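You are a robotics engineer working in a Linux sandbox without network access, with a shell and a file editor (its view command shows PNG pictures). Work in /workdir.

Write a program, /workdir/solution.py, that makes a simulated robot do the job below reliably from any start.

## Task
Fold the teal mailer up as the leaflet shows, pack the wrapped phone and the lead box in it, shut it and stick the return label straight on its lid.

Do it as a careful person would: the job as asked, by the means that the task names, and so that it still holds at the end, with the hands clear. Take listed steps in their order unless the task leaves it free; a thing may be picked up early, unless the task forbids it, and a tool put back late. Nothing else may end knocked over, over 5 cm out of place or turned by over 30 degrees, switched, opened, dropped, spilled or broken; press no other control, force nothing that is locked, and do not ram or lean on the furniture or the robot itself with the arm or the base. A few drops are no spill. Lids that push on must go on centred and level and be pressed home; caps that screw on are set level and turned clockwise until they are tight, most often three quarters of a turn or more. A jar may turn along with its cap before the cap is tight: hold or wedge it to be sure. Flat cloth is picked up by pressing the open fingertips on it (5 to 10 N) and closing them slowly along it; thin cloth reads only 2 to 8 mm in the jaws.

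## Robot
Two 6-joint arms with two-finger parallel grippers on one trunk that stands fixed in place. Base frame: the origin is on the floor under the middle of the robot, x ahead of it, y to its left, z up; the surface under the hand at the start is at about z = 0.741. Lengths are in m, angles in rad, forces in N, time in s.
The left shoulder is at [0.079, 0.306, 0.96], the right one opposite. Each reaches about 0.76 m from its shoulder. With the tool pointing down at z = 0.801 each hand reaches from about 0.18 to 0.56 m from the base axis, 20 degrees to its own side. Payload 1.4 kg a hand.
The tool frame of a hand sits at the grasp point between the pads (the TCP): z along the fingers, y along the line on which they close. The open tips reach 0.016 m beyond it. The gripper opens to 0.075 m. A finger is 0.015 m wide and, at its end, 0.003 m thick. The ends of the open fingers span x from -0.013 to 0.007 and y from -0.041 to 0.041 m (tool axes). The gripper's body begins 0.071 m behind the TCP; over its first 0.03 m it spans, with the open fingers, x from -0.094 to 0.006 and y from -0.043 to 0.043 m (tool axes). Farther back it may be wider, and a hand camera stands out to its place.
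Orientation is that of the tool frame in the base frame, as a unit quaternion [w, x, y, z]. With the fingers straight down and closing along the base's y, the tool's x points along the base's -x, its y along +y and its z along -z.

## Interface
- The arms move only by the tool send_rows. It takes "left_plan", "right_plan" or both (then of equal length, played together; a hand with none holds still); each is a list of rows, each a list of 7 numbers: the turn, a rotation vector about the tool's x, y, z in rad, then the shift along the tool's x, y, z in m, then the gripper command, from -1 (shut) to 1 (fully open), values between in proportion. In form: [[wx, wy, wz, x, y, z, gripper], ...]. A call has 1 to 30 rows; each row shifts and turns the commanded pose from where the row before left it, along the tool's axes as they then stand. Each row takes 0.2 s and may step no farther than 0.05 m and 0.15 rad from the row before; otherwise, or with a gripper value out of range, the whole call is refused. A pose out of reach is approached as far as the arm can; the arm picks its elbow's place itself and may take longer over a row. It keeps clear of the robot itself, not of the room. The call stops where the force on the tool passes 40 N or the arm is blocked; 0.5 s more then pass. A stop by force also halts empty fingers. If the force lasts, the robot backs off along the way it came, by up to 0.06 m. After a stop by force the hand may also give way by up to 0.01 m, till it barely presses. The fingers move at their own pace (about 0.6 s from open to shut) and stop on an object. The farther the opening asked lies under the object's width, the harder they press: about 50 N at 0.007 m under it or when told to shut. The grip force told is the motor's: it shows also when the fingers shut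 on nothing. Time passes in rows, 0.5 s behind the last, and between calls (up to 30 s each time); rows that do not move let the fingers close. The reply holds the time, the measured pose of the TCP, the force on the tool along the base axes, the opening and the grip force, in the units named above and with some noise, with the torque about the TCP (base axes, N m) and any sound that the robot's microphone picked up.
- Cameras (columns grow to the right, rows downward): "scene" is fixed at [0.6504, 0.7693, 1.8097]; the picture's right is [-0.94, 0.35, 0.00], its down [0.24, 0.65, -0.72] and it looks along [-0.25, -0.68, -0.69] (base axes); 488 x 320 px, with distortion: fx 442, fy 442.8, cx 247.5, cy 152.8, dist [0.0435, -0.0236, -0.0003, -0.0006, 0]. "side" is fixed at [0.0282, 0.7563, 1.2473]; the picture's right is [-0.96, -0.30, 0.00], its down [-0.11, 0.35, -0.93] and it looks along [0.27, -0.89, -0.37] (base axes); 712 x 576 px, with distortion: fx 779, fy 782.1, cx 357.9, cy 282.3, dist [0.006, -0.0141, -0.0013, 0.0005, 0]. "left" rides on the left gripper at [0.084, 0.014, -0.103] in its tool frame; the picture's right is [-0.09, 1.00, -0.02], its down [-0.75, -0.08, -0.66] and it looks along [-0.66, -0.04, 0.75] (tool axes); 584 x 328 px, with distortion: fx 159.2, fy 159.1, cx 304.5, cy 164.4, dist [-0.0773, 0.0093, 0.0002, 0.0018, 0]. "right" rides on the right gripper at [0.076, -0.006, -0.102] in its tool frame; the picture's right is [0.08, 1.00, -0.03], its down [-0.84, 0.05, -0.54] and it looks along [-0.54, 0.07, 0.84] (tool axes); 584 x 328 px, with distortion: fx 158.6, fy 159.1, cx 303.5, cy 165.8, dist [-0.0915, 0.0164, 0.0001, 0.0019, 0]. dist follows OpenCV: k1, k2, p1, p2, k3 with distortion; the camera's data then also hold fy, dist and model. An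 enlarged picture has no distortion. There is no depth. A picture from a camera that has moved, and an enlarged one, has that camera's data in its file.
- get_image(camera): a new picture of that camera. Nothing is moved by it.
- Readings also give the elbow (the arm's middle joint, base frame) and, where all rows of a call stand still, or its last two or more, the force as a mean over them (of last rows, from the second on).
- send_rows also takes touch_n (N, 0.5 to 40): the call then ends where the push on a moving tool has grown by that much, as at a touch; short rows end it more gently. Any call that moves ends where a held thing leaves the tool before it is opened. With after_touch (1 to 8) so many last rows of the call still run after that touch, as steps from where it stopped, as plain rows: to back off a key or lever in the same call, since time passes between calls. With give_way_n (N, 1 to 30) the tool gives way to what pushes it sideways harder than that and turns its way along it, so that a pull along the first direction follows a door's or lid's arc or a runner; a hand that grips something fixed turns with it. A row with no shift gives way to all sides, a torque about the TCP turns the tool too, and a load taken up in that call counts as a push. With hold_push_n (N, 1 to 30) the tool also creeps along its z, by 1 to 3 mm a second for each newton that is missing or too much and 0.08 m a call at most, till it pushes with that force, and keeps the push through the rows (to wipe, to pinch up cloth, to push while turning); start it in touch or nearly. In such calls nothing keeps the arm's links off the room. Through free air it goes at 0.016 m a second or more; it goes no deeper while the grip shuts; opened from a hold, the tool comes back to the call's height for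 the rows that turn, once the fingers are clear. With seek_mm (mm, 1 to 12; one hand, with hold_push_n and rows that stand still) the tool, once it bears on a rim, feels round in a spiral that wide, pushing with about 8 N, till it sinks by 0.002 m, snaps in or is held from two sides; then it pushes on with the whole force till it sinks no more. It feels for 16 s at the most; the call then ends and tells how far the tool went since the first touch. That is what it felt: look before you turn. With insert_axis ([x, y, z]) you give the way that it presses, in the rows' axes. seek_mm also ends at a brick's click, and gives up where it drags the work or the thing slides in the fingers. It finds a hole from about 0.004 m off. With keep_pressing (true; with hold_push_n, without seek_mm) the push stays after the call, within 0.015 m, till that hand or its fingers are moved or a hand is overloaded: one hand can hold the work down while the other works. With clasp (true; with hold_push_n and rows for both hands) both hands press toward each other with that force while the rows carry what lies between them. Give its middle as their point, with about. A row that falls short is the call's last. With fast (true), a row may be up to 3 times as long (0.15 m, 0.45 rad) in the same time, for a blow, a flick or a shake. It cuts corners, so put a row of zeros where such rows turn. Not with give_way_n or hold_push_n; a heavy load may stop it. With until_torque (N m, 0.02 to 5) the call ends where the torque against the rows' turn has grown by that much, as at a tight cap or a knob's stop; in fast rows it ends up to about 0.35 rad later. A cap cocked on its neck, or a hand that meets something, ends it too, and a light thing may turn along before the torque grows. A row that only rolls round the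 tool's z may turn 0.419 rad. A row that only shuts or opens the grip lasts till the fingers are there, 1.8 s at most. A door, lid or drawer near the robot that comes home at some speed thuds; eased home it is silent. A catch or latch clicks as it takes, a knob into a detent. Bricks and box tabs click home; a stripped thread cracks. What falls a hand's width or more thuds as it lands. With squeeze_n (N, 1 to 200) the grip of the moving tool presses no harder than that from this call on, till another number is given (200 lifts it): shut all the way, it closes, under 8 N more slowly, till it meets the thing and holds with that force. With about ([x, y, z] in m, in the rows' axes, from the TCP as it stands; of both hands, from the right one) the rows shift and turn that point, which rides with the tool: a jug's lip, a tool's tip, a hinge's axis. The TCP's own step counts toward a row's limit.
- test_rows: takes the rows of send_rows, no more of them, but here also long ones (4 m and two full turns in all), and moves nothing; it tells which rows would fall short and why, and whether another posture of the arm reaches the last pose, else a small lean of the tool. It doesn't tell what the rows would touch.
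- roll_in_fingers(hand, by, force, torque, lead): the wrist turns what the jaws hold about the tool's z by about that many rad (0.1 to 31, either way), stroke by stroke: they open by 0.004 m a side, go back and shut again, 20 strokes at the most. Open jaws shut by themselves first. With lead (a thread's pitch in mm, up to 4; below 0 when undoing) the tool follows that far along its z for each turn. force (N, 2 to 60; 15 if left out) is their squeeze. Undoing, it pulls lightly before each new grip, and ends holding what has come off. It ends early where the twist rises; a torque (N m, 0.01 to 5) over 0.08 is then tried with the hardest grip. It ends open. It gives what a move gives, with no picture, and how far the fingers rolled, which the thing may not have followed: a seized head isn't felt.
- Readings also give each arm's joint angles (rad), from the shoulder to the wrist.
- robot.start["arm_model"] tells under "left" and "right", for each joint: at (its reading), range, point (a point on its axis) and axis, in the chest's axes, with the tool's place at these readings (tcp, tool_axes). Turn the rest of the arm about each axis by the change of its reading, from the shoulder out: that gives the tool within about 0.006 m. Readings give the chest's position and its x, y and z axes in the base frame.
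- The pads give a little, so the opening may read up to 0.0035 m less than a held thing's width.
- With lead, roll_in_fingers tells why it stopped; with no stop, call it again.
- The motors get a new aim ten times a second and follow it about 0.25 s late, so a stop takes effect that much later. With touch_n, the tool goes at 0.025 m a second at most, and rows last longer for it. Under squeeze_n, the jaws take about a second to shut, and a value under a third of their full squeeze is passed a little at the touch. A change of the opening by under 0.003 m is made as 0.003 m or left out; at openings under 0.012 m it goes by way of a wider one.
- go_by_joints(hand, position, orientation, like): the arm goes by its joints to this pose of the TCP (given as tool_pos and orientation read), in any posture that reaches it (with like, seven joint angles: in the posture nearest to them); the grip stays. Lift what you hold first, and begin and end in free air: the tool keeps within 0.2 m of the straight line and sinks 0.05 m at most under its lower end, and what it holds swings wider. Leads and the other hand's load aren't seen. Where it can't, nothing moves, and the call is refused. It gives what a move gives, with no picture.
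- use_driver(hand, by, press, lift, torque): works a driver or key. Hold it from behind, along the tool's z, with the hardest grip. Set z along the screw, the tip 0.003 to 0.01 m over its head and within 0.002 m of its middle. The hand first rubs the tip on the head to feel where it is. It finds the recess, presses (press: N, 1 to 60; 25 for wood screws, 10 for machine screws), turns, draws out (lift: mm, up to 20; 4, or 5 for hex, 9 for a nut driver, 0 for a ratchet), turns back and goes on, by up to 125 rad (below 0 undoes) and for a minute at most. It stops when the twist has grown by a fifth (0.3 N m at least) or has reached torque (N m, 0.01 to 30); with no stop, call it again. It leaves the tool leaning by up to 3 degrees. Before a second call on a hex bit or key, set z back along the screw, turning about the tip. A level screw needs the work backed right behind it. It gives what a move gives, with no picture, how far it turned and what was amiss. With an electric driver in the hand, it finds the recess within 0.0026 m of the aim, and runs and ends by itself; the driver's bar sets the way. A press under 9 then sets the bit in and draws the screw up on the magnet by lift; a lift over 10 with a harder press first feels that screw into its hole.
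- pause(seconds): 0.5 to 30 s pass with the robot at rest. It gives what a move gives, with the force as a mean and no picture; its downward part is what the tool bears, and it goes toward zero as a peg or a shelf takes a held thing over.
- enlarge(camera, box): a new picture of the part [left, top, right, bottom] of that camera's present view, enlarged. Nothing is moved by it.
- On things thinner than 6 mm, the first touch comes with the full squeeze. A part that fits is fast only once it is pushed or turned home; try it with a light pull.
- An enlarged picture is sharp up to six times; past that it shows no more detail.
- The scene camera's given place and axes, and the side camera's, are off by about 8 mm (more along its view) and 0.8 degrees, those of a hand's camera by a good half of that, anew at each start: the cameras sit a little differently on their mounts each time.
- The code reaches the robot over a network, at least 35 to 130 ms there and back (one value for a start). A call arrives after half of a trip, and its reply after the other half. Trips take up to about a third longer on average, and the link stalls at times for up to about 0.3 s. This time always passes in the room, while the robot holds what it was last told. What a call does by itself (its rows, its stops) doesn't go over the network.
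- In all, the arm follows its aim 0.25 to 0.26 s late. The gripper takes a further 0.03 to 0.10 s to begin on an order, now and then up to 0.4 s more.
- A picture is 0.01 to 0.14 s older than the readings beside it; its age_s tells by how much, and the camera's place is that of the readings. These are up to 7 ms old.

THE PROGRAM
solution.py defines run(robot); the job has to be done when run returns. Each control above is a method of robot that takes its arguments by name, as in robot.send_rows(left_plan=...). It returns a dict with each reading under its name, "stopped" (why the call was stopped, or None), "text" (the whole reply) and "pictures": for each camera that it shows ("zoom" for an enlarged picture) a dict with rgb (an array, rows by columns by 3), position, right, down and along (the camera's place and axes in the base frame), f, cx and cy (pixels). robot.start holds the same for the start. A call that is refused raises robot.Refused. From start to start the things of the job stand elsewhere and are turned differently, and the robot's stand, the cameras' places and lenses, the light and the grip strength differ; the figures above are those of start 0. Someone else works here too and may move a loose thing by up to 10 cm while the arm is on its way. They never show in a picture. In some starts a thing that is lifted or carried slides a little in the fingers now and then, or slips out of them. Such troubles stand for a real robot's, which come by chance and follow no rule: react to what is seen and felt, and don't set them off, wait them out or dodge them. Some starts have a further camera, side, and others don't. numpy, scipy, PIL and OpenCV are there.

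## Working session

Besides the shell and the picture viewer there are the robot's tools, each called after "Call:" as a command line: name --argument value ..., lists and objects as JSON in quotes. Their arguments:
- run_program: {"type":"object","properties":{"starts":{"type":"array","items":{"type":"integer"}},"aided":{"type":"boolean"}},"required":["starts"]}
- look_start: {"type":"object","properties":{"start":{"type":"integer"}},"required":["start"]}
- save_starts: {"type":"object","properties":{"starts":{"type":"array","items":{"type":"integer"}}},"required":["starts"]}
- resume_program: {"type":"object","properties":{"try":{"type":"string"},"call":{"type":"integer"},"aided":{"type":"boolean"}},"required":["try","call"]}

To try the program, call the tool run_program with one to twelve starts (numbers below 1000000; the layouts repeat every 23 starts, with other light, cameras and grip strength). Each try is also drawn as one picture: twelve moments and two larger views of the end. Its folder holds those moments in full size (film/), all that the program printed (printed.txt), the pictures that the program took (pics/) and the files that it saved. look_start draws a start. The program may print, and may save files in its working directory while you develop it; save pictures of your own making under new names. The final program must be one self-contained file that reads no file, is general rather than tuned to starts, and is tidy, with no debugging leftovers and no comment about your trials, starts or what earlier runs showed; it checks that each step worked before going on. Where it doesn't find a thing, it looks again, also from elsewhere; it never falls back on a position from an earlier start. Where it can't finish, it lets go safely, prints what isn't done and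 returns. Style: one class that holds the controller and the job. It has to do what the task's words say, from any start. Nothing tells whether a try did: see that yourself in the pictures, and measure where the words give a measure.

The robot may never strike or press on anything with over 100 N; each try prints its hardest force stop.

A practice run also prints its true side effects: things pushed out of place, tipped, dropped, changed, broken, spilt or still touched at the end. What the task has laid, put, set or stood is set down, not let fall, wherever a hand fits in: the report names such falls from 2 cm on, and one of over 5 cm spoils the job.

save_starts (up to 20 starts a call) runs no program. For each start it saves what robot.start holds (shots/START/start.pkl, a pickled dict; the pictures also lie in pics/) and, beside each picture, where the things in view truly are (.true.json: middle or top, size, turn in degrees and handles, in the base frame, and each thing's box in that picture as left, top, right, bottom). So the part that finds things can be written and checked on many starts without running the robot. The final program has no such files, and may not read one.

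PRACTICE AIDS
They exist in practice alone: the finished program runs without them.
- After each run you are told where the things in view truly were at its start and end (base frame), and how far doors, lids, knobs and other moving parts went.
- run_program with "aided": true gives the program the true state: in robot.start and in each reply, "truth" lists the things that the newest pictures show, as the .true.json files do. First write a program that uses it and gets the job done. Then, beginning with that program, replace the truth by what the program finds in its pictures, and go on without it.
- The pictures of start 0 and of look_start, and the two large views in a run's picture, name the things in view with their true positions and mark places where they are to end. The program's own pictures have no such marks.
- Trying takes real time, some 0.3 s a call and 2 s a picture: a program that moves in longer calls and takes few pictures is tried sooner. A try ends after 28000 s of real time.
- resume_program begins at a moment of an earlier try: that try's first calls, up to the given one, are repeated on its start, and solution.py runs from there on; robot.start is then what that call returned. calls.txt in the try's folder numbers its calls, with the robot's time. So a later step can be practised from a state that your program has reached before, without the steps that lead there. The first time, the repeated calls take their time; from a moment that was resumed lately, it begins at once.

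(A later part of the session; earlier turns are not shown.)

Call:
run_program --starts '[14,0]' --aided true

```text
start 14: the program ran to its end; ended at 134 s after 108 calls; force stops 0; side effects: none; picture: runs/023_start14/film.png
truly, at the start (base frame, m): teal mailer middle [0.36, -0.04, 0.737], turned -100.0 degrees; wrapped phone middle [0.601, 0.161, 0.744], turned -140.0 degrees; teal mailer inside top [0.364, -0.041, 0.738], turned -100.0 degrees; lead box middle [0.392, 0.243, 0.745], turned -154.0 degrees; return label middle [0.521, -0.296, 0.811], turned -110.0 degrees; teal mailer left front ear middle [0.297, 0.085, 0.737], turned to -0.0 degrees (shut 90.0, open 0.0); teal mailer right outer wall middle [0.339, -0.159, 0.737], turned to -0.0 degrees (shut 90.0, open 0.0); teal mailer right front ear middle [0.258, -0.137, 0.737], turned to -0.0 degrees (shut 90.0, open 0.0); teal mailer left wall top middle [0.386, 0.109, 0.737], turned to 0.0 degrees (shut 90.0, open 0.0); teal mailer right wall top middle [0.334, -0.189, 0.737], turned to 0.0 degrees (shut 90.0, open 0.0); teal mailer left outer wall middle [0.381, 0.078, 0.737], turned to -0.0 degrees (shut 90.0, open 0.0); teal mailer left inner wall middle [0.391, 0.139, 0.737], turned to 0.0 degrees (shut 90.0, open 0.0); teal mailer front wall middle [0.277, -0.026, 0.737], turned to 0.0 degrees (shut 90.0, open 0.0); teal mailer right inner wall middle [0.329, -0.22, 0.737], turned to 0.0 degrees (shut 90.0, open 0.0); teal mailer right back ear middle [0.423, -0.166, 0.737], turned to 0.0 degrees (shut 90.0, open 0.0); teal mailer back wall middle [0.444, -0.055, 0.737], turned to -0.0 degrees (shut 90.0, open 0.0)
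truly, at the end (base frame, m): teal mailer middle [0.356, -0.034, 0.737], turned -100.0 degrees; wrapped phone middle [0.601, 0.161, 0.744], turned -140.0 degrees; teal mailer inside top [0.36, -0.035, 0.738], turned -100.0 degrees; lead box middle [0.392, 0.243, 0.745], turned -154.0 degrees; return label middle [0.521, -0.296, 0.811], turned -110.0 degrees; teal mailer right inner wall middle [0.325, -0.214, 0.737], turned to 0.0 degrees (shut 90.0, open 0.0); green wide plug middle [0.334, -0.469, 0.74], turned -168.0 degrees; teal mailer left inner wall middle [0.386, 0.145, 0.737], turned to 0.1 degrees (shut 90.0, open 0.0); teal mailer right wall top middle [0.33, -0.184, 0.737], turned to -0.0 degrees (shut 90.0, open 0.0); blue wide plug middle [0.4, -0.471, 0.74], turned -164.0 degrees; teal mailer left wall top middle [0.381, 0.115, 0.737], turned to -0.1 degrees (shut 90.0, open 0.0); teal mailer right outer wall middle [0.335, -0.153, 0.737], turned to -0.0 degrees (shut 90.0, open 0.0); white wide plug middle [0.49, -0.41, 0.74], turned 144.0 degrees; teal mailer left front ear middle [0.292, 0.091, 0.737], turned to 0.0 degrees (shut 90.0, open 0.0); teal mailer left outer wall middle [0.376, 0.084, 0.737], turned to 0.0 degrees (shut 90.0, open 0.0); teal mailer right back ear middle [0.419, -0.16, 0.737], turned to 0.0 degrees (shut 90.0, open 0.0)
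truly, parts that move: teal mailer left front ear turns from 90 (shut) to 0 (open) degrees: -0 at the start, -0 to -0 on the way, 0 at the end; teal mailer right outer wall turns from 90 (shut) to 0 (open) degrees: -0 at the start, -0 to -0 on the way, -0 at the end; teal mailer right front ear turns from 90 (shut) to 0 (open) degrees: -0 at the start, -0 to -0 on the way, 0 at the end; teal mailer left wall top turns from 90 (shut) to 0 (open) degrees: 0 at the start, -0.1 to 0 on the way, -0.1 at the end; teal mailer right wall top turns from 90 (shut) to 0 (open) degrees: 0 at the start, 0 to 0 on the way, -0 at the end; teal mailer left outer wall turns from 90 (shut) to 0 (open) degrees: -0 at the start, -0 to -0 on the way, 0 at the end; teal mailer left inner wall turns from 90 (shut) to 0 (open) degrees: 0 at the start, 0 to 0.1 on the way, 0.1 at the end; teal mailer front wall turns from 90 (shut) to 0 (open) degrees: 0 at the start, 0 to 0 on the way, 0 at the end

start 0: the program ran to its end; ended at 131 s after 110 calls; force stops 0; side effects: none; picture: runs/023_start0/film.png
truly, at the start (base frame, m): teal mailer middle [0.268, -0.105, 0.742], turned -62.0 degrees; wrapped phone middle [0.499, 0.028, 0.751], turned -93.0 degrees; teal mailer inside top [0.271, -0.104, 0.743], turned -62.0 degrees; lead box middle [0.38, 0.076, 0.752], turned -162.0 degrees; return label middle [0.363, -0.404, 0.816], turned -117.0 degrees; teal mailer right inner wall middle [0.352, -0.267, 0.742], turned to -0.0 degrees (shut 90.0, open 0.0); label feeder middle [0.396, -0.421, 0.778], turned -117.0 degrees; teal mailer right wall top middle [0.338, -0.239, 0.742], turned to -0.0 degrees (shut 90.0, open 0.0); teal mailer right outer wall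 middle [0.323, -0.212, 0.742], turned to -0.0 degrees (shut 90.0, open 0.0); teal mailer right front ear middle [0.246, -0.244, 0.742], turned to -0.0 degrees (shut 90.0, open 0.0); teal mailer right back ear middle [0.394, -0.167, 0.742], turned to -0.0 degrees (shut 90.0, open 0.0); green wide plug middle [0.26, -0.506, 0.745], turned 130.0 degrees; blue wide plug middle [0.281, -0.528, 0.746], turned 167.0 degrees; teal mailer front wall middle [0.193, -0.145, 0.742], turned to -0.0 degrees (shut 90.0, open 0.0); blue small plug middle [0.297, -0.548, 0.745], turned 172.0 degrees; teal mailer right lid wing middle [0.467, -0.118, 0.742], turned to 0.0 degrees (shut 90.0, open 0.0)
truly, at the end (base frame, m): teal mailer middle [0.268, -0.105, 0.742], turned -62.0 degrees; wrapped phone middle [0.499, 0.028, 0.751], turned -93.0 degrees; teal mailer inside top [0.271, -0.103, 0.743], turned -62.0 degrees; lead box middle [0.38, 0.077, 0.752], turned -162.0 degrees; return label middle [0.363, -0.404, 0.816], turned -117.0 degrees; label feeder middle [0.396, -0.421, 0.778], turned -117.0 degrees; teal mailer right inner wall middle [0.352, -0.267, 0.742], turned to 0.0 degrees (shut 90.0, open 0.0); teal mailer right wall top middle [0.338, -0.239, 0.742], turned to -0.0 degrees (shut 90.0, open 0.0); teal mailer right outer wall middle [0.323, -0.211, 0.742], turned to -0.0 degrees (shut 90.0, open 0.0); teal mailer right front ear middle [0.246, -0.244, 0.742], turned to 0.0 degrees (shut 90.0, open 0.0); teal mailer right back ear middle [0.394, -0.167, 0.742], turned to 0.0 degrees (shut 90.0, open 0.0); green wide plug middle [0.26, -0.506, 0.745], turned 130.0 degrees; blue wide plug middle [0.281, -0.528, 0.746], turned 167.0 degrees; blue small plug middle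 [0.297, -0.548, 0.745], turned 172.0 degrees; teal mailer front wall middle [0.193, -0.145, 0.742], turned to 0.0 degrees (shut 90.0, open 0.0); green small plug middle [0.249, -0.566, 0.745], turned -166.0 degrees
truly, parts that move: teal mailer right inner wall turns from 90 (shut) to 0 (open) degrees: -0 at the start, -0 to -0 on the way, 0 at the end; teal mailer right wall top turns from 90 (shut) to 0 (open) degrees: -0 at the start, -0 to -0 on the way, -0 at the end; teal mailer right outer wall turns from 90 (shut) to 0 (open) degrees: -0 at the start, -0 to -0 on the way, -0 at the end; teal mailer right front ear turns from 90 (shut) to 0 (open) degrees: -0 at the start, -0 to -0 on the way, 0 at the end; teal mailer right back ear turns from 90 (shut) to 0 (open) degrees: -0 at the start, -0 to -0 on the way, 0 at the end; teal mailer front wall turns from 90 (shut) to 0 (open) degrees: -0 at the start, -0 to -0 on the way, 0 at the end; teal mailer right lid wing turns from 90 (shut) to 0 (open) degrees: 0 at the start, 0 to 0 on the way, 0 at the end; teal mailer left lid wing turns from 90 (shut) to 0 (open) degrees: -0 at the start, -0 to -0 on the way, -0 at the end
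```

```bash
cd /workdir; cat runs/022_start14/out.txt; head -24 runs/022_start0/out.txt
```

```text
cat: runs/022_start14/out.txt: No such file or directory
head: cannot open 'runs/022_start0/out.txt' for reading: No such file or directory
```

```bash
cd /workdir; ls -d runs/* | tail -5; cat runs/023_start14/out.txt; echo ------; cat runs/023_start0/out.txt; ls runs/023_start14 runs/023_start14/pics | head -80
```

```text
runs/020_start14
runs/021_start14
runs/021_start3
runs/023_start0
runs/023_start14
[30 t33 c2] cal left 12 [0.9 1.3 1.4 1.1 2.5 0.7 1.2 1.3 1.3 1.  0.9 1.3] [365.3 -39.3 733.9  -0.    0.   -1.7]
[55 t64 c4] cal right 12 [1.4 1.2 1.9 1.5 3.  1.  1.4 1.7 1.4 1.4 1.2 0.8] [364.7 -45.9 735.4  -0.    0.   -1.7]
[56 t66 c4] == checkpoint calibrate call 56
[56 t66 c4] gauge [ 5.  -2.6 -2.4]
[56 t66 c4]  [365. -43.] -100.0 err [0. 0.] 0.0 tilt 0 
[58 t66 c4] look 645 0.95 [365. -42.] -99.9 err [-0.  1.] 0.1 tilt 0 
[59 t70 c4] fly l tip [58.8 -5.6 13.9] miss [-1.2 -5.6 -1.1] rot 0 F [ 0.4 -0.2  1. ] gap 0.0 
[63 t74 c4] settled l tip [61.2  0.3 12.4] miss [ 1.2  0.3 -2.6] rot 1 F [-0.1 -0.5 -0.4] gap 0.0 
[64 t75 c4] 4N l tip [62.2 -1.7  1.4] miss [ 2.2 -1.7  0.4] rot 1 F [ 0.9 -1.4  7.4] gap 0.0 
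[65 t77 c4] 14N l tip [62.3 -1.2  0.9] miss [ 2.3 -1.2 -0.1] rot 1 F [-0.  -0.1 17. ] gap 0.0 
[66 t77 c4] look 211 0.66 [365. -43.] -100.1 err [-0. -1.] -0.1 tilt 0 
[67 t80 c4] fly l tip [64.6 -8.3 11. ] miss [ 4.6 -8.3 -4. ] rot 1 F [-0.2 -0.2  1.6] gap 0.0 
[71 t84 c4] settled l tip [61.8 -2.  12.3] miss [ 1.8 -2.  -2.7] rot 1 F [-1.2  1.5 -1.7] gap 0.0 
[72 t86 c4] 4N l tip [61.8 -0.7  3.8] miss [ 1.8 -0.7  2.8] rot 0 F [ 1.1 -2.4 10. ] gap 0.0 
[73 t87 c4] 14N l tip [62.3 -2.8  2.1] miss [ 2.3 -2.8  1.1] rot 1 F [ 2.4 -4.  21.1] gap 0.0 
[74 t87 c4] look 170 0.57 [365. -43.] -100.2 err [-1.  2.] -0.2 tilt 0 
[75 t91 c4] fly l tip [183.4  18.3  13.4] miss [ 3.4 -1.7 -1.6] rot 1 F [ 0.5 -0.6  1.3] gap 0.0 
[78 t94 c4] settled l tip [182.5  19.1  14.1] miss [ 2.5 -0.9 -0.9] rot 1 F [ 0.6  2.6 -0.4] gap 0.0 
[79 t95 c4] 4N l tip [180.5  19.7   1.5] miss [ 0.5 -0.3  0.5] rot 0 F [1.2 0.9 6.3] gap 0.0 
[80 t97 c4] 14N l tip [181.5  19.9   0.5] miss [ 1.5 -0.1 -0.5] rot 0 F [ 1.8 -0.9 16.6] gap 0.0 
[81 t97 c4] look 218 0.75 [362. -37.] -100.0 err [-0.  1.] -0.0 tilt 0 
[83 t103 c4] fly r tip [60.1 -3.3 13.4] miss [ 0.1 -3.3 -1.6] rot 0 F [0.5 0.3 1.6] gap 0.0 
[87 t107 c4] settled r tip [59.7 -1.9 14.3] miss [-0.3 -1.9 -0.7] rot 0 F [ 0.1 -0.6 -1.3] gap 0.0 
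[88 t109 c4] 4N r tip [61.  -1.7  0.5] miss [ 1.  -1.7 -0.5] rot 0 F [0.  2.1 7.7] gap 0.0 
[89 t110 c4] 14N r tip [61.4 -1.9 -0.2] miss [ 1.4 -1.9 -1.2] rot 1 F [ 1.2 -0.3 16.3] gap 0.0 
[90 t110 c4] look 262 0.74 [361. -37.] -99.5 err [-0.  1.] 0.5 tilt 0 
[91 t114 c4] fly r tip [63.  -3.9 11.1] miss [ 3.  -3.9 -3.9] rot 1 F [-0.7  0.5  1.3] gap 0.0 
[95 t118 c4] settled r tip [61.2 -1.5 13.9] miss [ 1.2 -1.5 -1.1] rot 0 F [-1.1  1.3 -2.1] gap 0.0 
[96 t119 c4] 4N r tip [61.3 -0.   3.3] miss [ 1.3 -0.   2.3] rot 1 F [ 1.8 -1.7 10.9] gap 0.0 
  !! call 97 t120 ['right_plan']  right hand out of reach, approached as far as the arm can: row 2 (row 2: the arm would meet the robot's body; short by 0.017 m and 0.052 rad)
[97 t120 c4] 14N r tip [61.6 -0.1  2.8] miss [ 1.6 -0.1  1.8] rot 1 F [ 1.9 -1.6 14.8] gap 0.0 
[98 t120 c4] look 202 0.70 [363. -35.] -99.7 err [0. 0.] -0.7 tilt 0 
[99 t124 c4] fly r tip [165.1  37.9  28. ] miss [-14.9  17.9  13. ] rot 7 F [-0.  -0.3  1.8] gap 0.0 
[102 t127 c4] settled r tip [180.4  21.3  14.2] miss [ 0.4  1.3 -0.8] rot 0 F [0.2 0.3 1.7] gap 0.0 
[103 t128 c4] 4N r tip [165.8  38.6   7.8] miss [-14.2  18.6   6.8] rot 6 F [ 0.4 -1.1  0.8] gap 0.0 
[104 t130 c4] 14N r tip [168.8  37.7   0.8] miss [-11.2  17.7  -0.2] rot 5 F [ 0.9 -0.8  7.4] gap 0.0 
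[105 t130 c4] look 240 0.77 [361. -37.] -99.4 err [ 0. -0.] 0.6 tilt 0 
[108 t134 c4] == checkpoint t1 call 108
------
[30 t33 c2] cal left 11 [1.2 0.7 1.4 1.5 0.5 1.  1.  0.7 1.  0.4 0.7] [ 263.1 -109.7  743.4   -0.     0.    -1.1]
[55 t63 c4] cal right 11 [0.6 0.9 1.3 1.1 0.9 1.4 0.6 0.7 1.4 0.9 1.1] [ 261.8 -103.7  742.5   -0.     0.    -1.1]
[56 t65 c4] == checkpoint calibrate call 56
[56 t65 c4] gauge [-5.5 -1.7  1. ]
[56 t65 c4]  [ 262. -107.] -62.3 err [0. 0.] -0.3 tilt 0 
[58 t65 c4] look 387 0.70 [ 264. -106.] -62.2 err [2. 1.] -0.2 tilt 0 
[59 t68 c4] fly l tip [63.  -3.1 15. ] miss [ 3.  -3.1  0. ] rot 0 F [-0.   0.   1.9] gap 0.0 
[63 t72 c4] settled l tip [61.2 -1.8 13.3] miss [ 1.2 -1.8 -1.7] rot 0 F [-1.9 -0.1 -1.3] gap 0.0 
  !! call 64 t74 ['left_plan']  left hand out of reach, approached as far as the arm can: row 3 (row 3: the arm would meet the robot's body; short by 0.004 m and 0.0 rad)
[64 t74 c4] 4N l tip [60.2 -1.4  4.1] miss [ 0.2 -1.4  3.1] rot 0 F [-0.1 -1.4  2.2] gap 0.0 
  !! call 65 t74 ['left_plan']  left hand out of reach, approached as far as the arm can: row 1 (row 1: the arm would meet the robot's body; short by 0.01 m and 0.035 rad)
[65 t74 c4] 14N l tip [59.2 -1.3  4.1] miss [-0.8 -1.3  3.1] rot 0 F [1.  0.1 0.5] gap 0.0 
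[66 t74 c4] look 146 0.45 [ 262. -109.] -62.3 err [-0. -2.] -0.3 tilt 0 
  !! call 67 t78 ['left_plan']  left hand out of reach, approached as far as the arm can: row 13 (row 13: the arm would meet the robot's body; short by 0.009 m and 0.017 rad)
[67 t78 c4] fly l tip [36.4 -5.7 64.9] miss [-23.6  -5.7  49.9] rot 7 F [0.5 0.7 2. ] gap 0.0 
  !! call 68 t78 ['left_plan']  left hand out of reach, approached as far as the arm can: row 1 (row 1: the arm would meet the robot's body; short by 0.043 m and 0.105 rad)
  !! call 69 t79 ['left_plan']  left hand out of reach, approached as far as the arm can: row 1 (row 1: the arm would meet the robot's body; short by 0.045 m and 0.105 rad)
  !! call 70 t80 ['left_plan']  left hand out of reach, approached as far as the arm can: row 1 (row 1: the arm would meet the robot's body; short by 0.044 m and 0.105 rad)
  !! call 71 t81 ['left_plan']  left hand out of reach, approached as far as the arm can: row 1 (row 1: the arm would meet the robot's body; short by 0.044 m and 0.105 rad)
[71 t81 c4] settled l tip [34.6 -5.5 66.3] miss [-25.4  -5.5  51.3] rot 8 F [0.  1.  0.8] gap 0.0 
[72 t83 c4] 4N l tip [ -5.6  -1.7 211.8] miss [-65.6  -1.7 210.8] rot 29 F [1.1 0.2 1.3] gap 0.0 
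[73 t84 c4] 14N l tip [ 22.3 -12.1 158.5] miss [-37.7 -12.1 157.5] rot 19 F [-0.8  0.   1.2] gap 0.0 
[74 t84 c4] look 181 0.56 [ 260. -107.] -62.3 err [-3. -1.] -0.3 tilt 0 
[75 t87 c4] fly l tip [ 97.1   6.9 179.8] miss [-82.9 -13.1 164.8] rot 33 F [0.  0.1 1.7] gap 0.0 
  !! call 76 t89 ['left_plan']  left hand out of reach, approached as far as the arm can: row 3 (row 3: the arm would meet the robot's body; short by 0.023 m and 0.07 rad)
  !! call 77 t89 ['left_plan']  left hand out of reach, approached as far as the arm can: row 1 (row 1: the arm would meet the robot's body; short by 0.023 m and 0.105 rad)
  !! call 78 t90 ['left_plan']  left hand out of reach, approached as far as the arm can: row 1 (row 1: the arm would meet the robot's body; short by 0.021 m and 0.105 rad)
  !! call 79 t91 ['left_plan']  left hand out of reach, approached as far as the arm can: row 1 (row 1: the arm would meet the robot's body; short by 0.019 m and 0.105 rad)
[79 t91 c4] settled l tip [140.5 -27.8  93.3] miss [-39.5 -47.8  78.3] rot 21 F [0.3 0.6 1.3] gap 0.0 
  !! call 80 t93 ['left_plan']  left hand out of reach, approached as far as the arm can: row 9 (row 9: joint 6 at its end (1 is at the shoulder); short by 0.031 m and 0.14 rad)
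[80 t93 c4] 4N l tip [129.3 122.2 297.3] miss [-50.7 102.2 296.3] rot 76 F [-1.7  2.1  0.3] gap 0.0 
[81 t95 c4] 14N l tip [131.  103.3 281.9] miss [-49.   83.3 280.9] rot 73 F [-0.1  2.9  0. ] gap 0.0 
[82 t95 c4] look 254 0.68 [ 262. -105.] -62.3 err [-1.  2.] -0.3 tilt 0 
  !! call 83 t96 ['left_plan']  left hand out of reach, approached as far as the arm can: row 4 (row 4: joint 4 at its end (1 is at the shoulder); short by 0.022 m and 0.017 rad)
[84 t99 c4] fly r tip [58.4 -2.6 13.6] miss [-1.6 -2.6 -1.4] rot 0 F [1.1 0.1 1.9] gap 0.0 
[88 t103 c4] settled r tip [59.4 -1.1 14.5] miss [-0.6 -1.1 -0.5] rot 0 F [-0.2 -0.1 -2. ] gap 0.0 
[89 t104 c4] 4N r tip [60.  -1.4  0.8] miss [ 0.  -1.4 -0.2] rot 1 F [-0.1  0.6  6.1] gap 0.0 
[90 t106 c4] 14N r tip [60.  -0.8  0.4] miss [-0.  -0.8 -0.6] rot 1 F [-0.2  0.2 17.3] gap 0.0 
[91 t106 c4] look 192 0.59 [ 263. -105.] -62.3 err [1. 2.] -0.3 tilt 0 
[92 t109 c4] fly r tip [59.3 -3.5 13.9] miss [-0.7 -3.5 -1.1] rot 0 F [-0.1  0.9  1.4] gap 0.0 
[96 t113 c4] settled r tip [61.4  2.4 16.1] miss [1.4 2.4 1.1] rot 1 F [ 0.1  0.3 -1.8] gap 0.0 
[97 t115 c4] 4N r tip [59.6 -3.5  2.7] miss [-0.4 -3.5  1.7] rot 1 F [ 2.3 -3.4 13.4] gap 0.0 
  !! call 98 t116 ['right_plan']  right hand out of reach, approached as far as the arm can: row 2 (row 2: the arm would meet the robot's body; short by 0.005 m and 0.017 rad)
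[98 t116 c4] 14N r tip [59.6 -3.9  2.1] miss [-0.4 -3.9  1.1] rot 1 F [ 3.5 -1.8 18.9] gap 0.0 
[99 t116 c5] look 147 0.47 [ 263. -107.] -62.3 err [ 0. -0.] -0.3 tilt 0 
[100 t119 c5] fly r tip [178.2  27.1  19.7] miss [-1.8  7.1  4.7] rot 3 F [ 0.1 -0.5  2.1] gap 0.0 
[104 t123 c5] settled r tip [183.   21.   16.9] miss [3.  1.  1.9] rot 1 F [ 1.4  3.  -2. ] gap 0.0 
[105 t124 c5] 4N r tip [180.   27.1   1.2] miss [0.  7.1 0.2] rot 2 F [-0.6 -1.2  2.4] gap 0.0 
[106 t126 c5] 14N r tip [179.9  26.7  -0.5] miss [-0.1  6.7 -1.5] rot 2 F [ 1.3 -1.1 12.1] gap 0.0 
[107 t126 c5] look 167 0.59 [ 262. -107.] -62.1 err [-1. -0.] -0.1 tilt 0 
[110 t130 c5] == checkpoint t1 call 110
runs/023_start14:
calls.txt
ck_calibrate.pkl
ck_t1.pkl
film
film.png
look0058.pkl
look0066.pkl
look0074.pkl
look0081.pkl
look0090.pkl
look0098.pkl
look0105.pkl
out.txt
pics
printed.txt
solution.py
view0004.pkl
view0005.pkl
view0007.pkl
view0009.pkl
view0011.pkl
view0013.pkl
view0015.pkl
view0017.pkl
view0019.pkl
view0021.pkl
view0023.pkl
view0025.pkl
view0027.pkl
view0029.pkl
view0032.pkl
view0034.pkl
view0036.pkl
view0038.pkl
view0040.pkl
view0042.pkl
view0044.pkl
view0046.pkl
view0048.pkl
view0050.pkl
view0052.pkl
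view0054.pkl
view0057.pkl
view0058.pkl
view0066.pkl
view0074.pkl
view0081.pkl
view0090.pkl
view0098.pkl
view0105.pkl
view0107.pkl

runs/023_start14/pics:
000_left.json
000_left.png
000_right.json
000_right.png
000_scene.json
000_scene.png
000_side.json
000_side.png
001_left.json
001_left.png
002_right.json
002_right.png
004_zoom.json
004_zoom.png
005_zoom.json
005_zoom.png
007_zoom.json
007_zoom.png
010_zoom.json
010_zoom.png
012_zoom.json
012_zoom.png
014_zoom.json
014_zoom.png
017_zoom.json
017_zoom.png
```

```bash
cd /workdir/src; wc -l *.py; cat a_head.py b_ctl.py
```

```text
  218 a_head.py
  211 b_ctl.py
   15 build.py
  249 c_see.py
   70 dev.py
  690 lib.py
   12 x_exp.py
 1465 total
"""Fold the teal mailer, pack it, shut it and stick the return label on its lid.

Lengths are in mm and angles in degrees, except joint angles and rotation vectors (rad).
The mailer's frame lies in the middle of its base: u to the right, v toward the lid, w up.
A hand's pose is that of the point between its fingertips.
"""
from collections import namedtuple
from itertools import product
from types import SimpleNamespace

import cv2
import numpy as np
from numpy.linalg import inv, norm
from scipy.optimize import least_squares
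from scipy.spatial.transform import Rotation

# ---------------------------------------------------------------- geometry


def sin(degrees):
    return np.sin(np.radians(degrees))


def cos(degrees):
    return np.cos(np.radians(degrees))


def rot(vector):
    return cv2.Rodrigues(np.array(vector, float))[0]


def log(matrix):
    return Rotation.from_matrix(matrix).as_rotvec()


def rx(degrees):
    return rot([np.radians(degrees), 0, 0])


def ry(degrees):
    return rot([0, np.radians(degrees), 0])


def rz(degrees):
    return rot([0, 0, np.radians(degrees)])


def pose(place=(0, 0, 0), axes=np.eye(3)):
    frame = np.eye(4)
    frame[:3, :3], frame[:3, 3] = axes, place
    return frame


def twist(six):
    return pose(six[:3], rot(six[3:6]))


def untwist(frame):
    return np.r_[frame[:3, 3], log(frame[:3, :3])]


def apply(frame, points):
    return np.asarray(points, float) @ frame[:3, :3].T + frame[:3, 3]


def squared(axes):
    """The rotation nearest to three rounded axes."""
    left, _, right = np.linalg.svd(np.array(axes, float).T)
    return left @ right


def heading(frame):
    return np.degrees(np.arctan2(frame[1, 0], frame[0, 0]))


def wrap(degrees, period=360):
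    return (degrees + period / 2) % period - period / 2


def blend(first, second, share):
    turn = log(first[:3, :3].T @ second[:3, :3])
    return pose(first[:3, 3] + share * (second - first)[:3, 3], first[:3, :3] @ rot(share * turn))


def raised(frame, height):
    return pose((0, 0, height)) @ frame


# ---------------------------------------------------------------- the robot

HANDS = ("left", "right")
SIDE = {"left": -1, "right": 1}
OTHER = {"left": "right", "right": "left"}
JOINTS = [0, 1, 3, 4, 5, 6]
TIP = pose((0, 0, 16))
OPEN = 75
DOWN = np.array([[0., -1, 0], [-1, 0, 0], [0, 0, -1]])  # in u, v, w: the camera toward the robot
STIFFNESS = np.array([80, 80, 80, 10, 10, 10]) * 1e3  # N mm / rad
DEAD_BAND = np.array([7, 19, 13, 12, 14, 13]) * 1e-3  # rad by which friction holds a joint back
LAG = np.array([0, 0, 0, 0.45, 0.45, 0.45])  # rows by which the wrist trails the other joints
LINK_MASS = np.array([1.47, 0.98, 0.47, 0.4, 0.6])
# Usual size of an arm's errors: joint zeros, sag per N m, gear scale, backlash, camera mount.
ERROR_SIZE = np.array([[0.03] * 6, [0.003] * 3 + [0.02] * 3, [0.008] * 6, [0.002] * 6,
                       [4] * 3 + [0.008] * 3])

Aim = namedtuple("Aim", "pose gap push", defaults=(None, (0, 0, 0)))
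View = namedtuple("View", "pose f centre rgb teal")

# ---------------------------------------------------------------- the mailer

CARD = 0.75  # half the card's thickness
Panel = namedtuple("Panel", "parent hinge outward outline")


def cut_blank():
    """The panels of the flat blank, parents first."""
    def across(half):
        return half + [(-u, v) for u, v in half[::-1]]

    def along(half):
        return half + [(u, -v) for u, v in half[::-1]]

    ear = [(88.5, 58.5), (135.8, 58.5), (140, 62.6), (140, 96.5), (114.8, 110.5), (88.5, 112.2)]
    wing = [(82.5, 116.6), (91, 117.7), (99.3, 121.5), (107.5, 128.1), (115.7, 136.9), (124, 148.6),
            (132.3, 162.6), (132.3, 201.3), (82.5, 219.3)]
    front = [(88.5, -56), (88.5, -113.6), (10.5, -113.6), (9, -108.5), (5.2, -104.5), (1, -103.2)]
    tuck = [(78.3, 224), (78.3, 255), (76.8, 263.3), (72.6, 270.1), (65.7, 274.7), (57.5, 276.3)]
    panels = {
        "base": Panel(None, (0, 0), (0, 0), across([(90.8, -56), (90.8, 56)])),
        "front wall": Panel("base", (0, -56), (0, -1), across(front)),
        "back wall": Panel("base", (0, 56), (0, 1), across([(88.5, 56), (88.5, 114)])),
        "lid": Panel("back wall", (0, 114), (0, 1), across([(82.5, 114), (82.5, 224)])),
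        "tuck flap": Panel("lid", (0, 224), (0, 1), across(tuck))}
    for side, sign in SIDE.items():
        for name, parent, outline in (
                ("front ear", "front wall", [(u, -v) for u, v in ear]),
                ("back ear", "back wall", ear),
                ("lid wing", "lid", wing),
                ("outer wall", "base", along([(90.8, 56.7), (148.7, 56.7)])),
                ("wall top", side + " outer wall", along([(148.7, 53.8), (153.6, 53.8)])),
                ("inner wall", side + " wall top", along([(153.6, 53.5), (209.4, 50.5)]))):
            outline = [(sign * u, v) for u, v in outline]
            panels[f"{side} {name}"] = Panel(parent, outline[0], (sign, 0), outline)
    return panels


PANELS = cut_blank()
NAMES = list(PANELS)


def panel_frames(folds):
    """For each panel, the motion that takes it from the flat blank to where the folds put it."""
    frames = {None: np.eye(4)}
    for name, panel in PANELS.items():
        turn = rot(np.radians(folds.get(name, 0)) * np.array([panel.outward[1], -panel.outward[0], 0]))
        hinge = np.array([*panel.hinge, 0])
        frames[name] = frames[panel.parent] @ pose(hinge - turn @ hinge, turn)
    return np.array([frames[name] for name in NAMES])


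def hangs_on(name, other):
    return name is not None and (name == other or hangs_on(PANELS[name].parent, other))


def draw_blank():
    chart = np.full((1200, 1200), 255, np.uint8)
    for index, panel in enumerate(PANELS.values()):
        cv2.fillPoly(chart, [np.int32(np.round(np.array(panel.outline) * 2 + 600))], index)
    return chart


CHART = draw_blank()
CARRIES = np.array([[hangs_on(name, other) for name in NAMES] for other in NAMES])


def panel_at(points):
    """The index of the panel at points of the flat blank, 255 beside it."""
    cell = np.clip(points[..., :2] * 2 + 600.5, 0, 1199).astype(int)
    return CHART[cell[..., 1], cell[..., 0]]


def sample_edges(spacing=5):
    """Points on the panels' outlines: place, tangent, outward normal, panel, hinge (0 if cut)."""
    rows = []
    for index, panel in enumerate(PANELS.values()):
        corners = np.c_[panel.outline, np.zeros(len(panel.outline))]
        sense = np.sign(cv2.contourArea(np.float32(panel.outline), True))
        for start, end in zip(corners, np.roll(corners, -1, 0)):
            count = int(norm(end - start) / spacing)
            for k in range(count):
                place = start + (end - start) * (k + 0.5) / count
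                tangent = (end - start) / norm(end - start)
                outward = sense * np.cross(tangent, [0, 0, 1])
                beyond = int(panel_at(place + outward))
                rows.append((place, tangent, outward, index, 0 if beyond == 255 else max(index, beyond)))
    return SimpleNamespace(**dict(zip(("place", "tangent", "outward", "panel", "hinge"),
                                      map(np.array, zip(*rows)))))


EDGES = sample_edges()


class Unfinished(Exception):
    """A step of the job could not be done."""


class Packer:
    """The controller of both arms, their sight, and the job."""

    def __init__(self, robot):
        self.robot = robot
        self.reply = robot.start
        self.arms = {}
        for hand in HANDS:
            self.set_up_arm(hand)
        self.box = pose((360, -40, 741), rz(-90))
        self.folds = dict.fromkeys(NAMES, 0.0)

    # ------------------------------------------------------------ kinematics

    def set_up_arm(self, hand):
        model = self.reply["arm_model"][hand]
        chest = np.array(self.reply["chest position"])
        axes = np.array(model["axis"])[JOINTS]
        camera = self.robot.get_image(camera=hand)["pictures"][hand]
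        self.arms[hand] = SimpleNamespace(
            zero=np.array(model["at"])[JOINTS], limits=np.array(model["range"])[JOINTS].T,
            points=1e3 * (np.array(model["point"])[JOINTS] + chest), axes=axes / norm(axes, axis=1)[:, None],
            tool=pose(1e3 * (model["tcp"] + chest), squared(model["tool_axes"])) @ TIP,
            mount=inv(self.read_pose(hand)) @ self.camera_pose(camera),
            lens=(camera["f"], np.array([camera["cx"], camera["cy"]]), np.array(camera["rgb"].shape[1::-1])),
            errors=np.zeros((5, 6)), base=np.eye(4), gap=OPEN)
        self.resync(hand)

    def read_pose(self, hand):
        w, x, y, z = self.reply[hand + "_orientation"]
        axes = Rotation.from_quat([x, y, z, w]).as_matrix()
        return pose(1e3 * np.array(self.reply[hand + "_tool_pos"]), axes) @ TIP

    def read_joints(self, hand):
        return np.array(self.reply[hand + "_joint angles"])[JOINTS]

    def resync(self, hand):
        """Take the arm's measured state as the commanded one, as the robot does after a stop."""
        arm = self.arms[hand]
        arm.command, arm.joints = self.read_pose(hand), self.read_joints(hand)
        arm.sense, arm.push = np.zeros(6), np.zeros(3)
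        arm.goal = self.tip(hand)

    def chain(self, hand, joints):
        """The pose of an ideal arm's hand, and a point and the direction of each joint's axis."""
        arm = self.arms[hand]
        turn, shift, points, axes = np.eye(3), np.zeros(3), np.zeros((6, 3)), np.zeros((6, 3))
        for i in range(6):
            points[i], axes[i] = turn @ arm.points[i] + shift, turn @ arm.axes[i]
            turn = turn @ rot(arm.axes[i] * (joints[i] - arm.zero[i]))
            shift = points[i] - turn @ arm.points[i]
        return pose(shift, turn) @ arm.tool, points, axes

    def jacobian(self, hand, joints):
        frame, points, axes = self.chain(hand, joints)
        return np.vstack([np.cross(axes, frame[:3, 3] - points).T, axes.T])

    def error_terms(self, hand, joints, sense):
        """What the joints' errors are proportional to: one, load, travel, way of the last move."""
        frame, points, axes = self.chain(hand, joints)
        centres = np.vstack([(points[1:-1] + points[2:]) / 2, apply(frame, (-40, 0, -106))])
        load = np.zeros(6)
        for i in range(1, 6):
            moment = LINK_MASS[i - 1:] @ (centres[i - 1:] - points[i])
            load[i] = 9.81e-3 * (axes[i, 1] * moment[0] - axes[i, 0] * moment[1])
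        return np.array([np.ones(6), load, joints - self.arms[hand].zero, sense])

    def tip(self, hand, joints=None):
        """Where the hand truly is at these joint readings (the present ones if left out)."""
        arm = self.arms[hand]
        joints = self.read_joints(hand) if joints is None else joints
        offsets = (arm.errors[:4] * self.error_terms(hand, joints, arm.sense)).sum(0)
        return arm.base @ self.chain(hand, joints + offsets)[0]

    def solve(self, hand, goal, joints=None):
        """Joint readings that put the hand at a pose; at a joint's limit the orientation gives way."""
        arm = self.arms[hand]
        low, high = arm.limits[0] + 0.05, arm.limits[1] - 0.05
        if joints is None:
            out = goal[:3, 3] - 180 * goal[:3, 2] - arm.points[0]
            swing = -np.arctan2(out[1], out[0])
            roll = np.radians(wrap(heading(goal) - 180)) + swing
            joints = np.clip([swing, 0.4, 1.8, 0.6, 1.57, roll], low, high)
        weight = np.array([1, 1, 1, 30, 30, 30])
        for _ in range(30):
            now = self.tip(hand, joints)
            miss = weight * np.r_[(goal - now)[:3, 3], log(goal[:3, :3] @ now[:3, :3].T)]
            slope = weight[:, None] * self.jacobian(hand, joints)
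            for _ in range(2):
                step = np.linalg.solve(slope.T @ slope + np.eye(6), slope.T @ miss)
                slope = slope * ~((joints <= low) & (step < 0) | (joints >= high) & (step > 0))
            joints = np.clip(joints + step / max(1, abs(step).max() / 0.4), low, high)
            if abs(step).max() < 1e-3:
                break
        return joints

    def shortfall(self, hand, goal):
        """By how many mm plus degrees the hand would miss a pose."""
        miss = untwist(inv(goal) @ self.tip(hand, self.solve(hand, goal)))
        return norm(miss[:3]) + np.degrees(norm(miss[3:]))

    # ------------------------------------------------------------ motion

    def move(self, hand, *aims, speed=100):
        return self.move_both({hand: aims}, speed)

    def move_both(self, paths, speed=100):
        """Take hands through aims on straight lines, in step; False if the robot stopped on the way."""
        tracks = {hand: [] for hand in paths}
        for aims in zip(*paths.values()):
            legs = {hand: aim if isinstance(aim, Aim) else Aim(aim) for hand, aim in zip(paths, aims)}
            count = max(self.row_count(hand, aim, speed) for hand, aim in legs.items())
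            for hand, aim in legs.items():
                tracks[hand] += self.track(hand, aim, count)
        return self.send({hand: self.commands(hand, track) for hand, track in tracks.items()})

    def row_count(self, hand, aim, speed):
        arm = self.arms[hand]
        change = untwist(inv(arm.goal) @ aim.pose)
        closing = 0 if aim.gap is None else abs(aim.gap - arm.gap)
        return int(np.ceil(max(0.5, norm(change[:3]) / (0.2 * speed), closing / min(20, 0.4 * speed),
                               norm(change[3:]) / min(0.13, 0.05 + speed / 2500), norm(aim.push - arm.push) / 4)))

    def track(self, hand, aim, count):
        """Joints, their step, the extra command against friction and load, and the gap, row by row."""
        arm = self.arms[hand]
        start, first = arm.goal, arm.joints
        gap = arm.gap if aim.gap is None else aim.gap
        wide = norm(log(start[:3, :3].T @ aim.pose[:3, :3])) > 1.2
        last = self.solve(hand, aim.pose) if wide else None
        rows = []
        for share in np.arange(1, count + 1) / count:
            goal = blend(start, aim.pose, share)
            if wide and share < 1:
                goal[:3, :3] = self.tip(hand, first + share * (last - first))[:3, :3]
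            step = self.solve(hand, goal, arm.joints) - arm.joints if not np.allclose(start, aim.pose) else np.zeros(6)
            arm.joints = arm.joints + step
            arm.sense = np.clip(arm.sense + np.clip(step / 0.0015, -1.2, 1.2), -1, 1)
            push = arm.push + share * (aim.push - arm.push)
            extra = arm.sense * DEAD_BAND + push @ self.jacobian(hand, arm.joints)[:3] / STIFFNESS
            rows.append((arm.joints, step, extra, arm.gap + share * (gap - arm.gap)))
        arm.goal, arm.gap, arm.push = aim.pose, gap, np.array(aim.push, float)
        return rows

    def commands(self, hand, track):
        """Commanded joints and gaps; the wrist is led by its lag, and each call is eased out."""
        rows = []
        for k, (joints, step, extra, gap) in enumerate(track):
            if k == len(track) - 1 or len(rows) % 30 == 28:
                rows += [(joints + extra - (0.3 - LAG * 2 / 3) * step, gap), (joints + extra, gap)]
            else:
                rows.append((joints + extra + LAG * (step + track[k + 1][1]) / 2, gap))
        return rows

    def send(self, plans):
        """Play commanded joints and gaps as rows."""
        rows = {hand: [] for hand in plans}
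        for steps in zip(*plans.values()):
            ends = {}
            for hand, (joints, _) in zip(plans, steps):
                low, high = self.arms[hand].limits
                ends[hand] = self.chain(hand, np.clip(joints, low + 0.015, high - 0.015))[0] @ inv(TIP)
            starts = {hand: self.arms[hand].command @ inv(TIP) for hand in plans}
            changes = [untwist(inv(starts[hand]) @ ends[hand]) for hand in plans]
            parts = 1 + int(max(max(norm(c[:3]) / 49, norm(c[3:]) / 0.149) for c in changes))
            for hand, (_, gap) in zip(plans, steps):
                stops = [blend(starts[hand], ends[hand], k / parts) for k in range(parts + 1)]
                for before, after in zip(stops, stops[1:]):
                    change = untwist(inv(before) @ after)
                    rows[hand].append(np.r_[change[3:], change[:3] / 1e3, 2 * gap / OPEN - 1].clip(-1, 1).tolist())
                self.arms[hand].command = ends[hand] @ TIP
        for k in range(0, max(map(len, rows.values())), 30):
            self.reply = self.robot.send_rows(**{hand + "_plan": rows[hand][k:k + 30] for hand in plans})
            if self.reply["stopped"]:
                for hand in plans:
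                    self.resync(hand)
                return False
        return True

    def settle(self, hand, tolerance=1.2):
        """Work off what friction has left between a free hand and its goal."""
        arm = self.arms[hand]
        trim = np.zeros(6)
        for _ in range(4):
            miss = arm.joints - self.read_joints(hand)
            if norm(self.jacobian(hand, arm.joints)[:3] @ miss) < tolerance:
                break
            sense = np.where(abs(miss) > 0.002, np.sign(miss), arm.sense)
            trim = np.where(sense == arm.sense, trim + 0.8 * miss * (abs(miss) > 0.002), 0)
            arm.sense = sense
            self.send({hand: [(arm.joints + sense * DEAD_BAND + trim, arm.gap)] * 2})

    def grip(self, hand, gap):
        arm = self.arms[hand]
        return self.move(hand, Aim(arm.goal, gap, arm.push))

    def wait(self, seconds):
        self.reply = self.robot.pause(seconds=seconds)

    def at(self, hand, u, v, w, out=0, back=0, roll=0, gap=0, finger=0, push=(0, 0, 0)):
        """An aim in the mailer's frame, mirrored for the left hand, so that u runs to the hand's own side.

        The wrist leans by `out` to that side and by `back` toward the front; `roll` turns the camera
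        to that side. The place is that of the outer (finger 1) or inner (-1) pad's end, or of their middle.
        """
        sign = SIDE[hand]
        frame = self.box @ pose((sign * u, v, w), ry(sign * out) @ rx(back) @ rz(sign * roll) @ DOWN)
        return Aim(frame @ pose((0, -sign * finger * gap / 2, 0)), gap,
                   self.box[:3, :3] @ np.multiply(push, (sign, 1, 1)))

    def fly(self, hand, aim, height):
        """Go up to a height over the table, across, and down to an aim."""
        start, level = self.arms[hand].goal, self.box[2, 3] + height
        over = [raised(frame, max(0, level - frame[2, 3])) for frame in (start, aim.pose)]
        return self.move(hand, over[0], Aim(over[1], aim.gap), aim, speed=200)

    def rest_pose(self, hand):
        sign = SIDE[hand]
        return pose((330, -30 - 290 * sign, self.box[2, 3] + 210), rz(-90) @ ry(20 * sign) @ rx(10) @ DOWN)

    def park(self, hand):
        self.fly(hand, Aim(self.rest_pose(hand)), 180)
```

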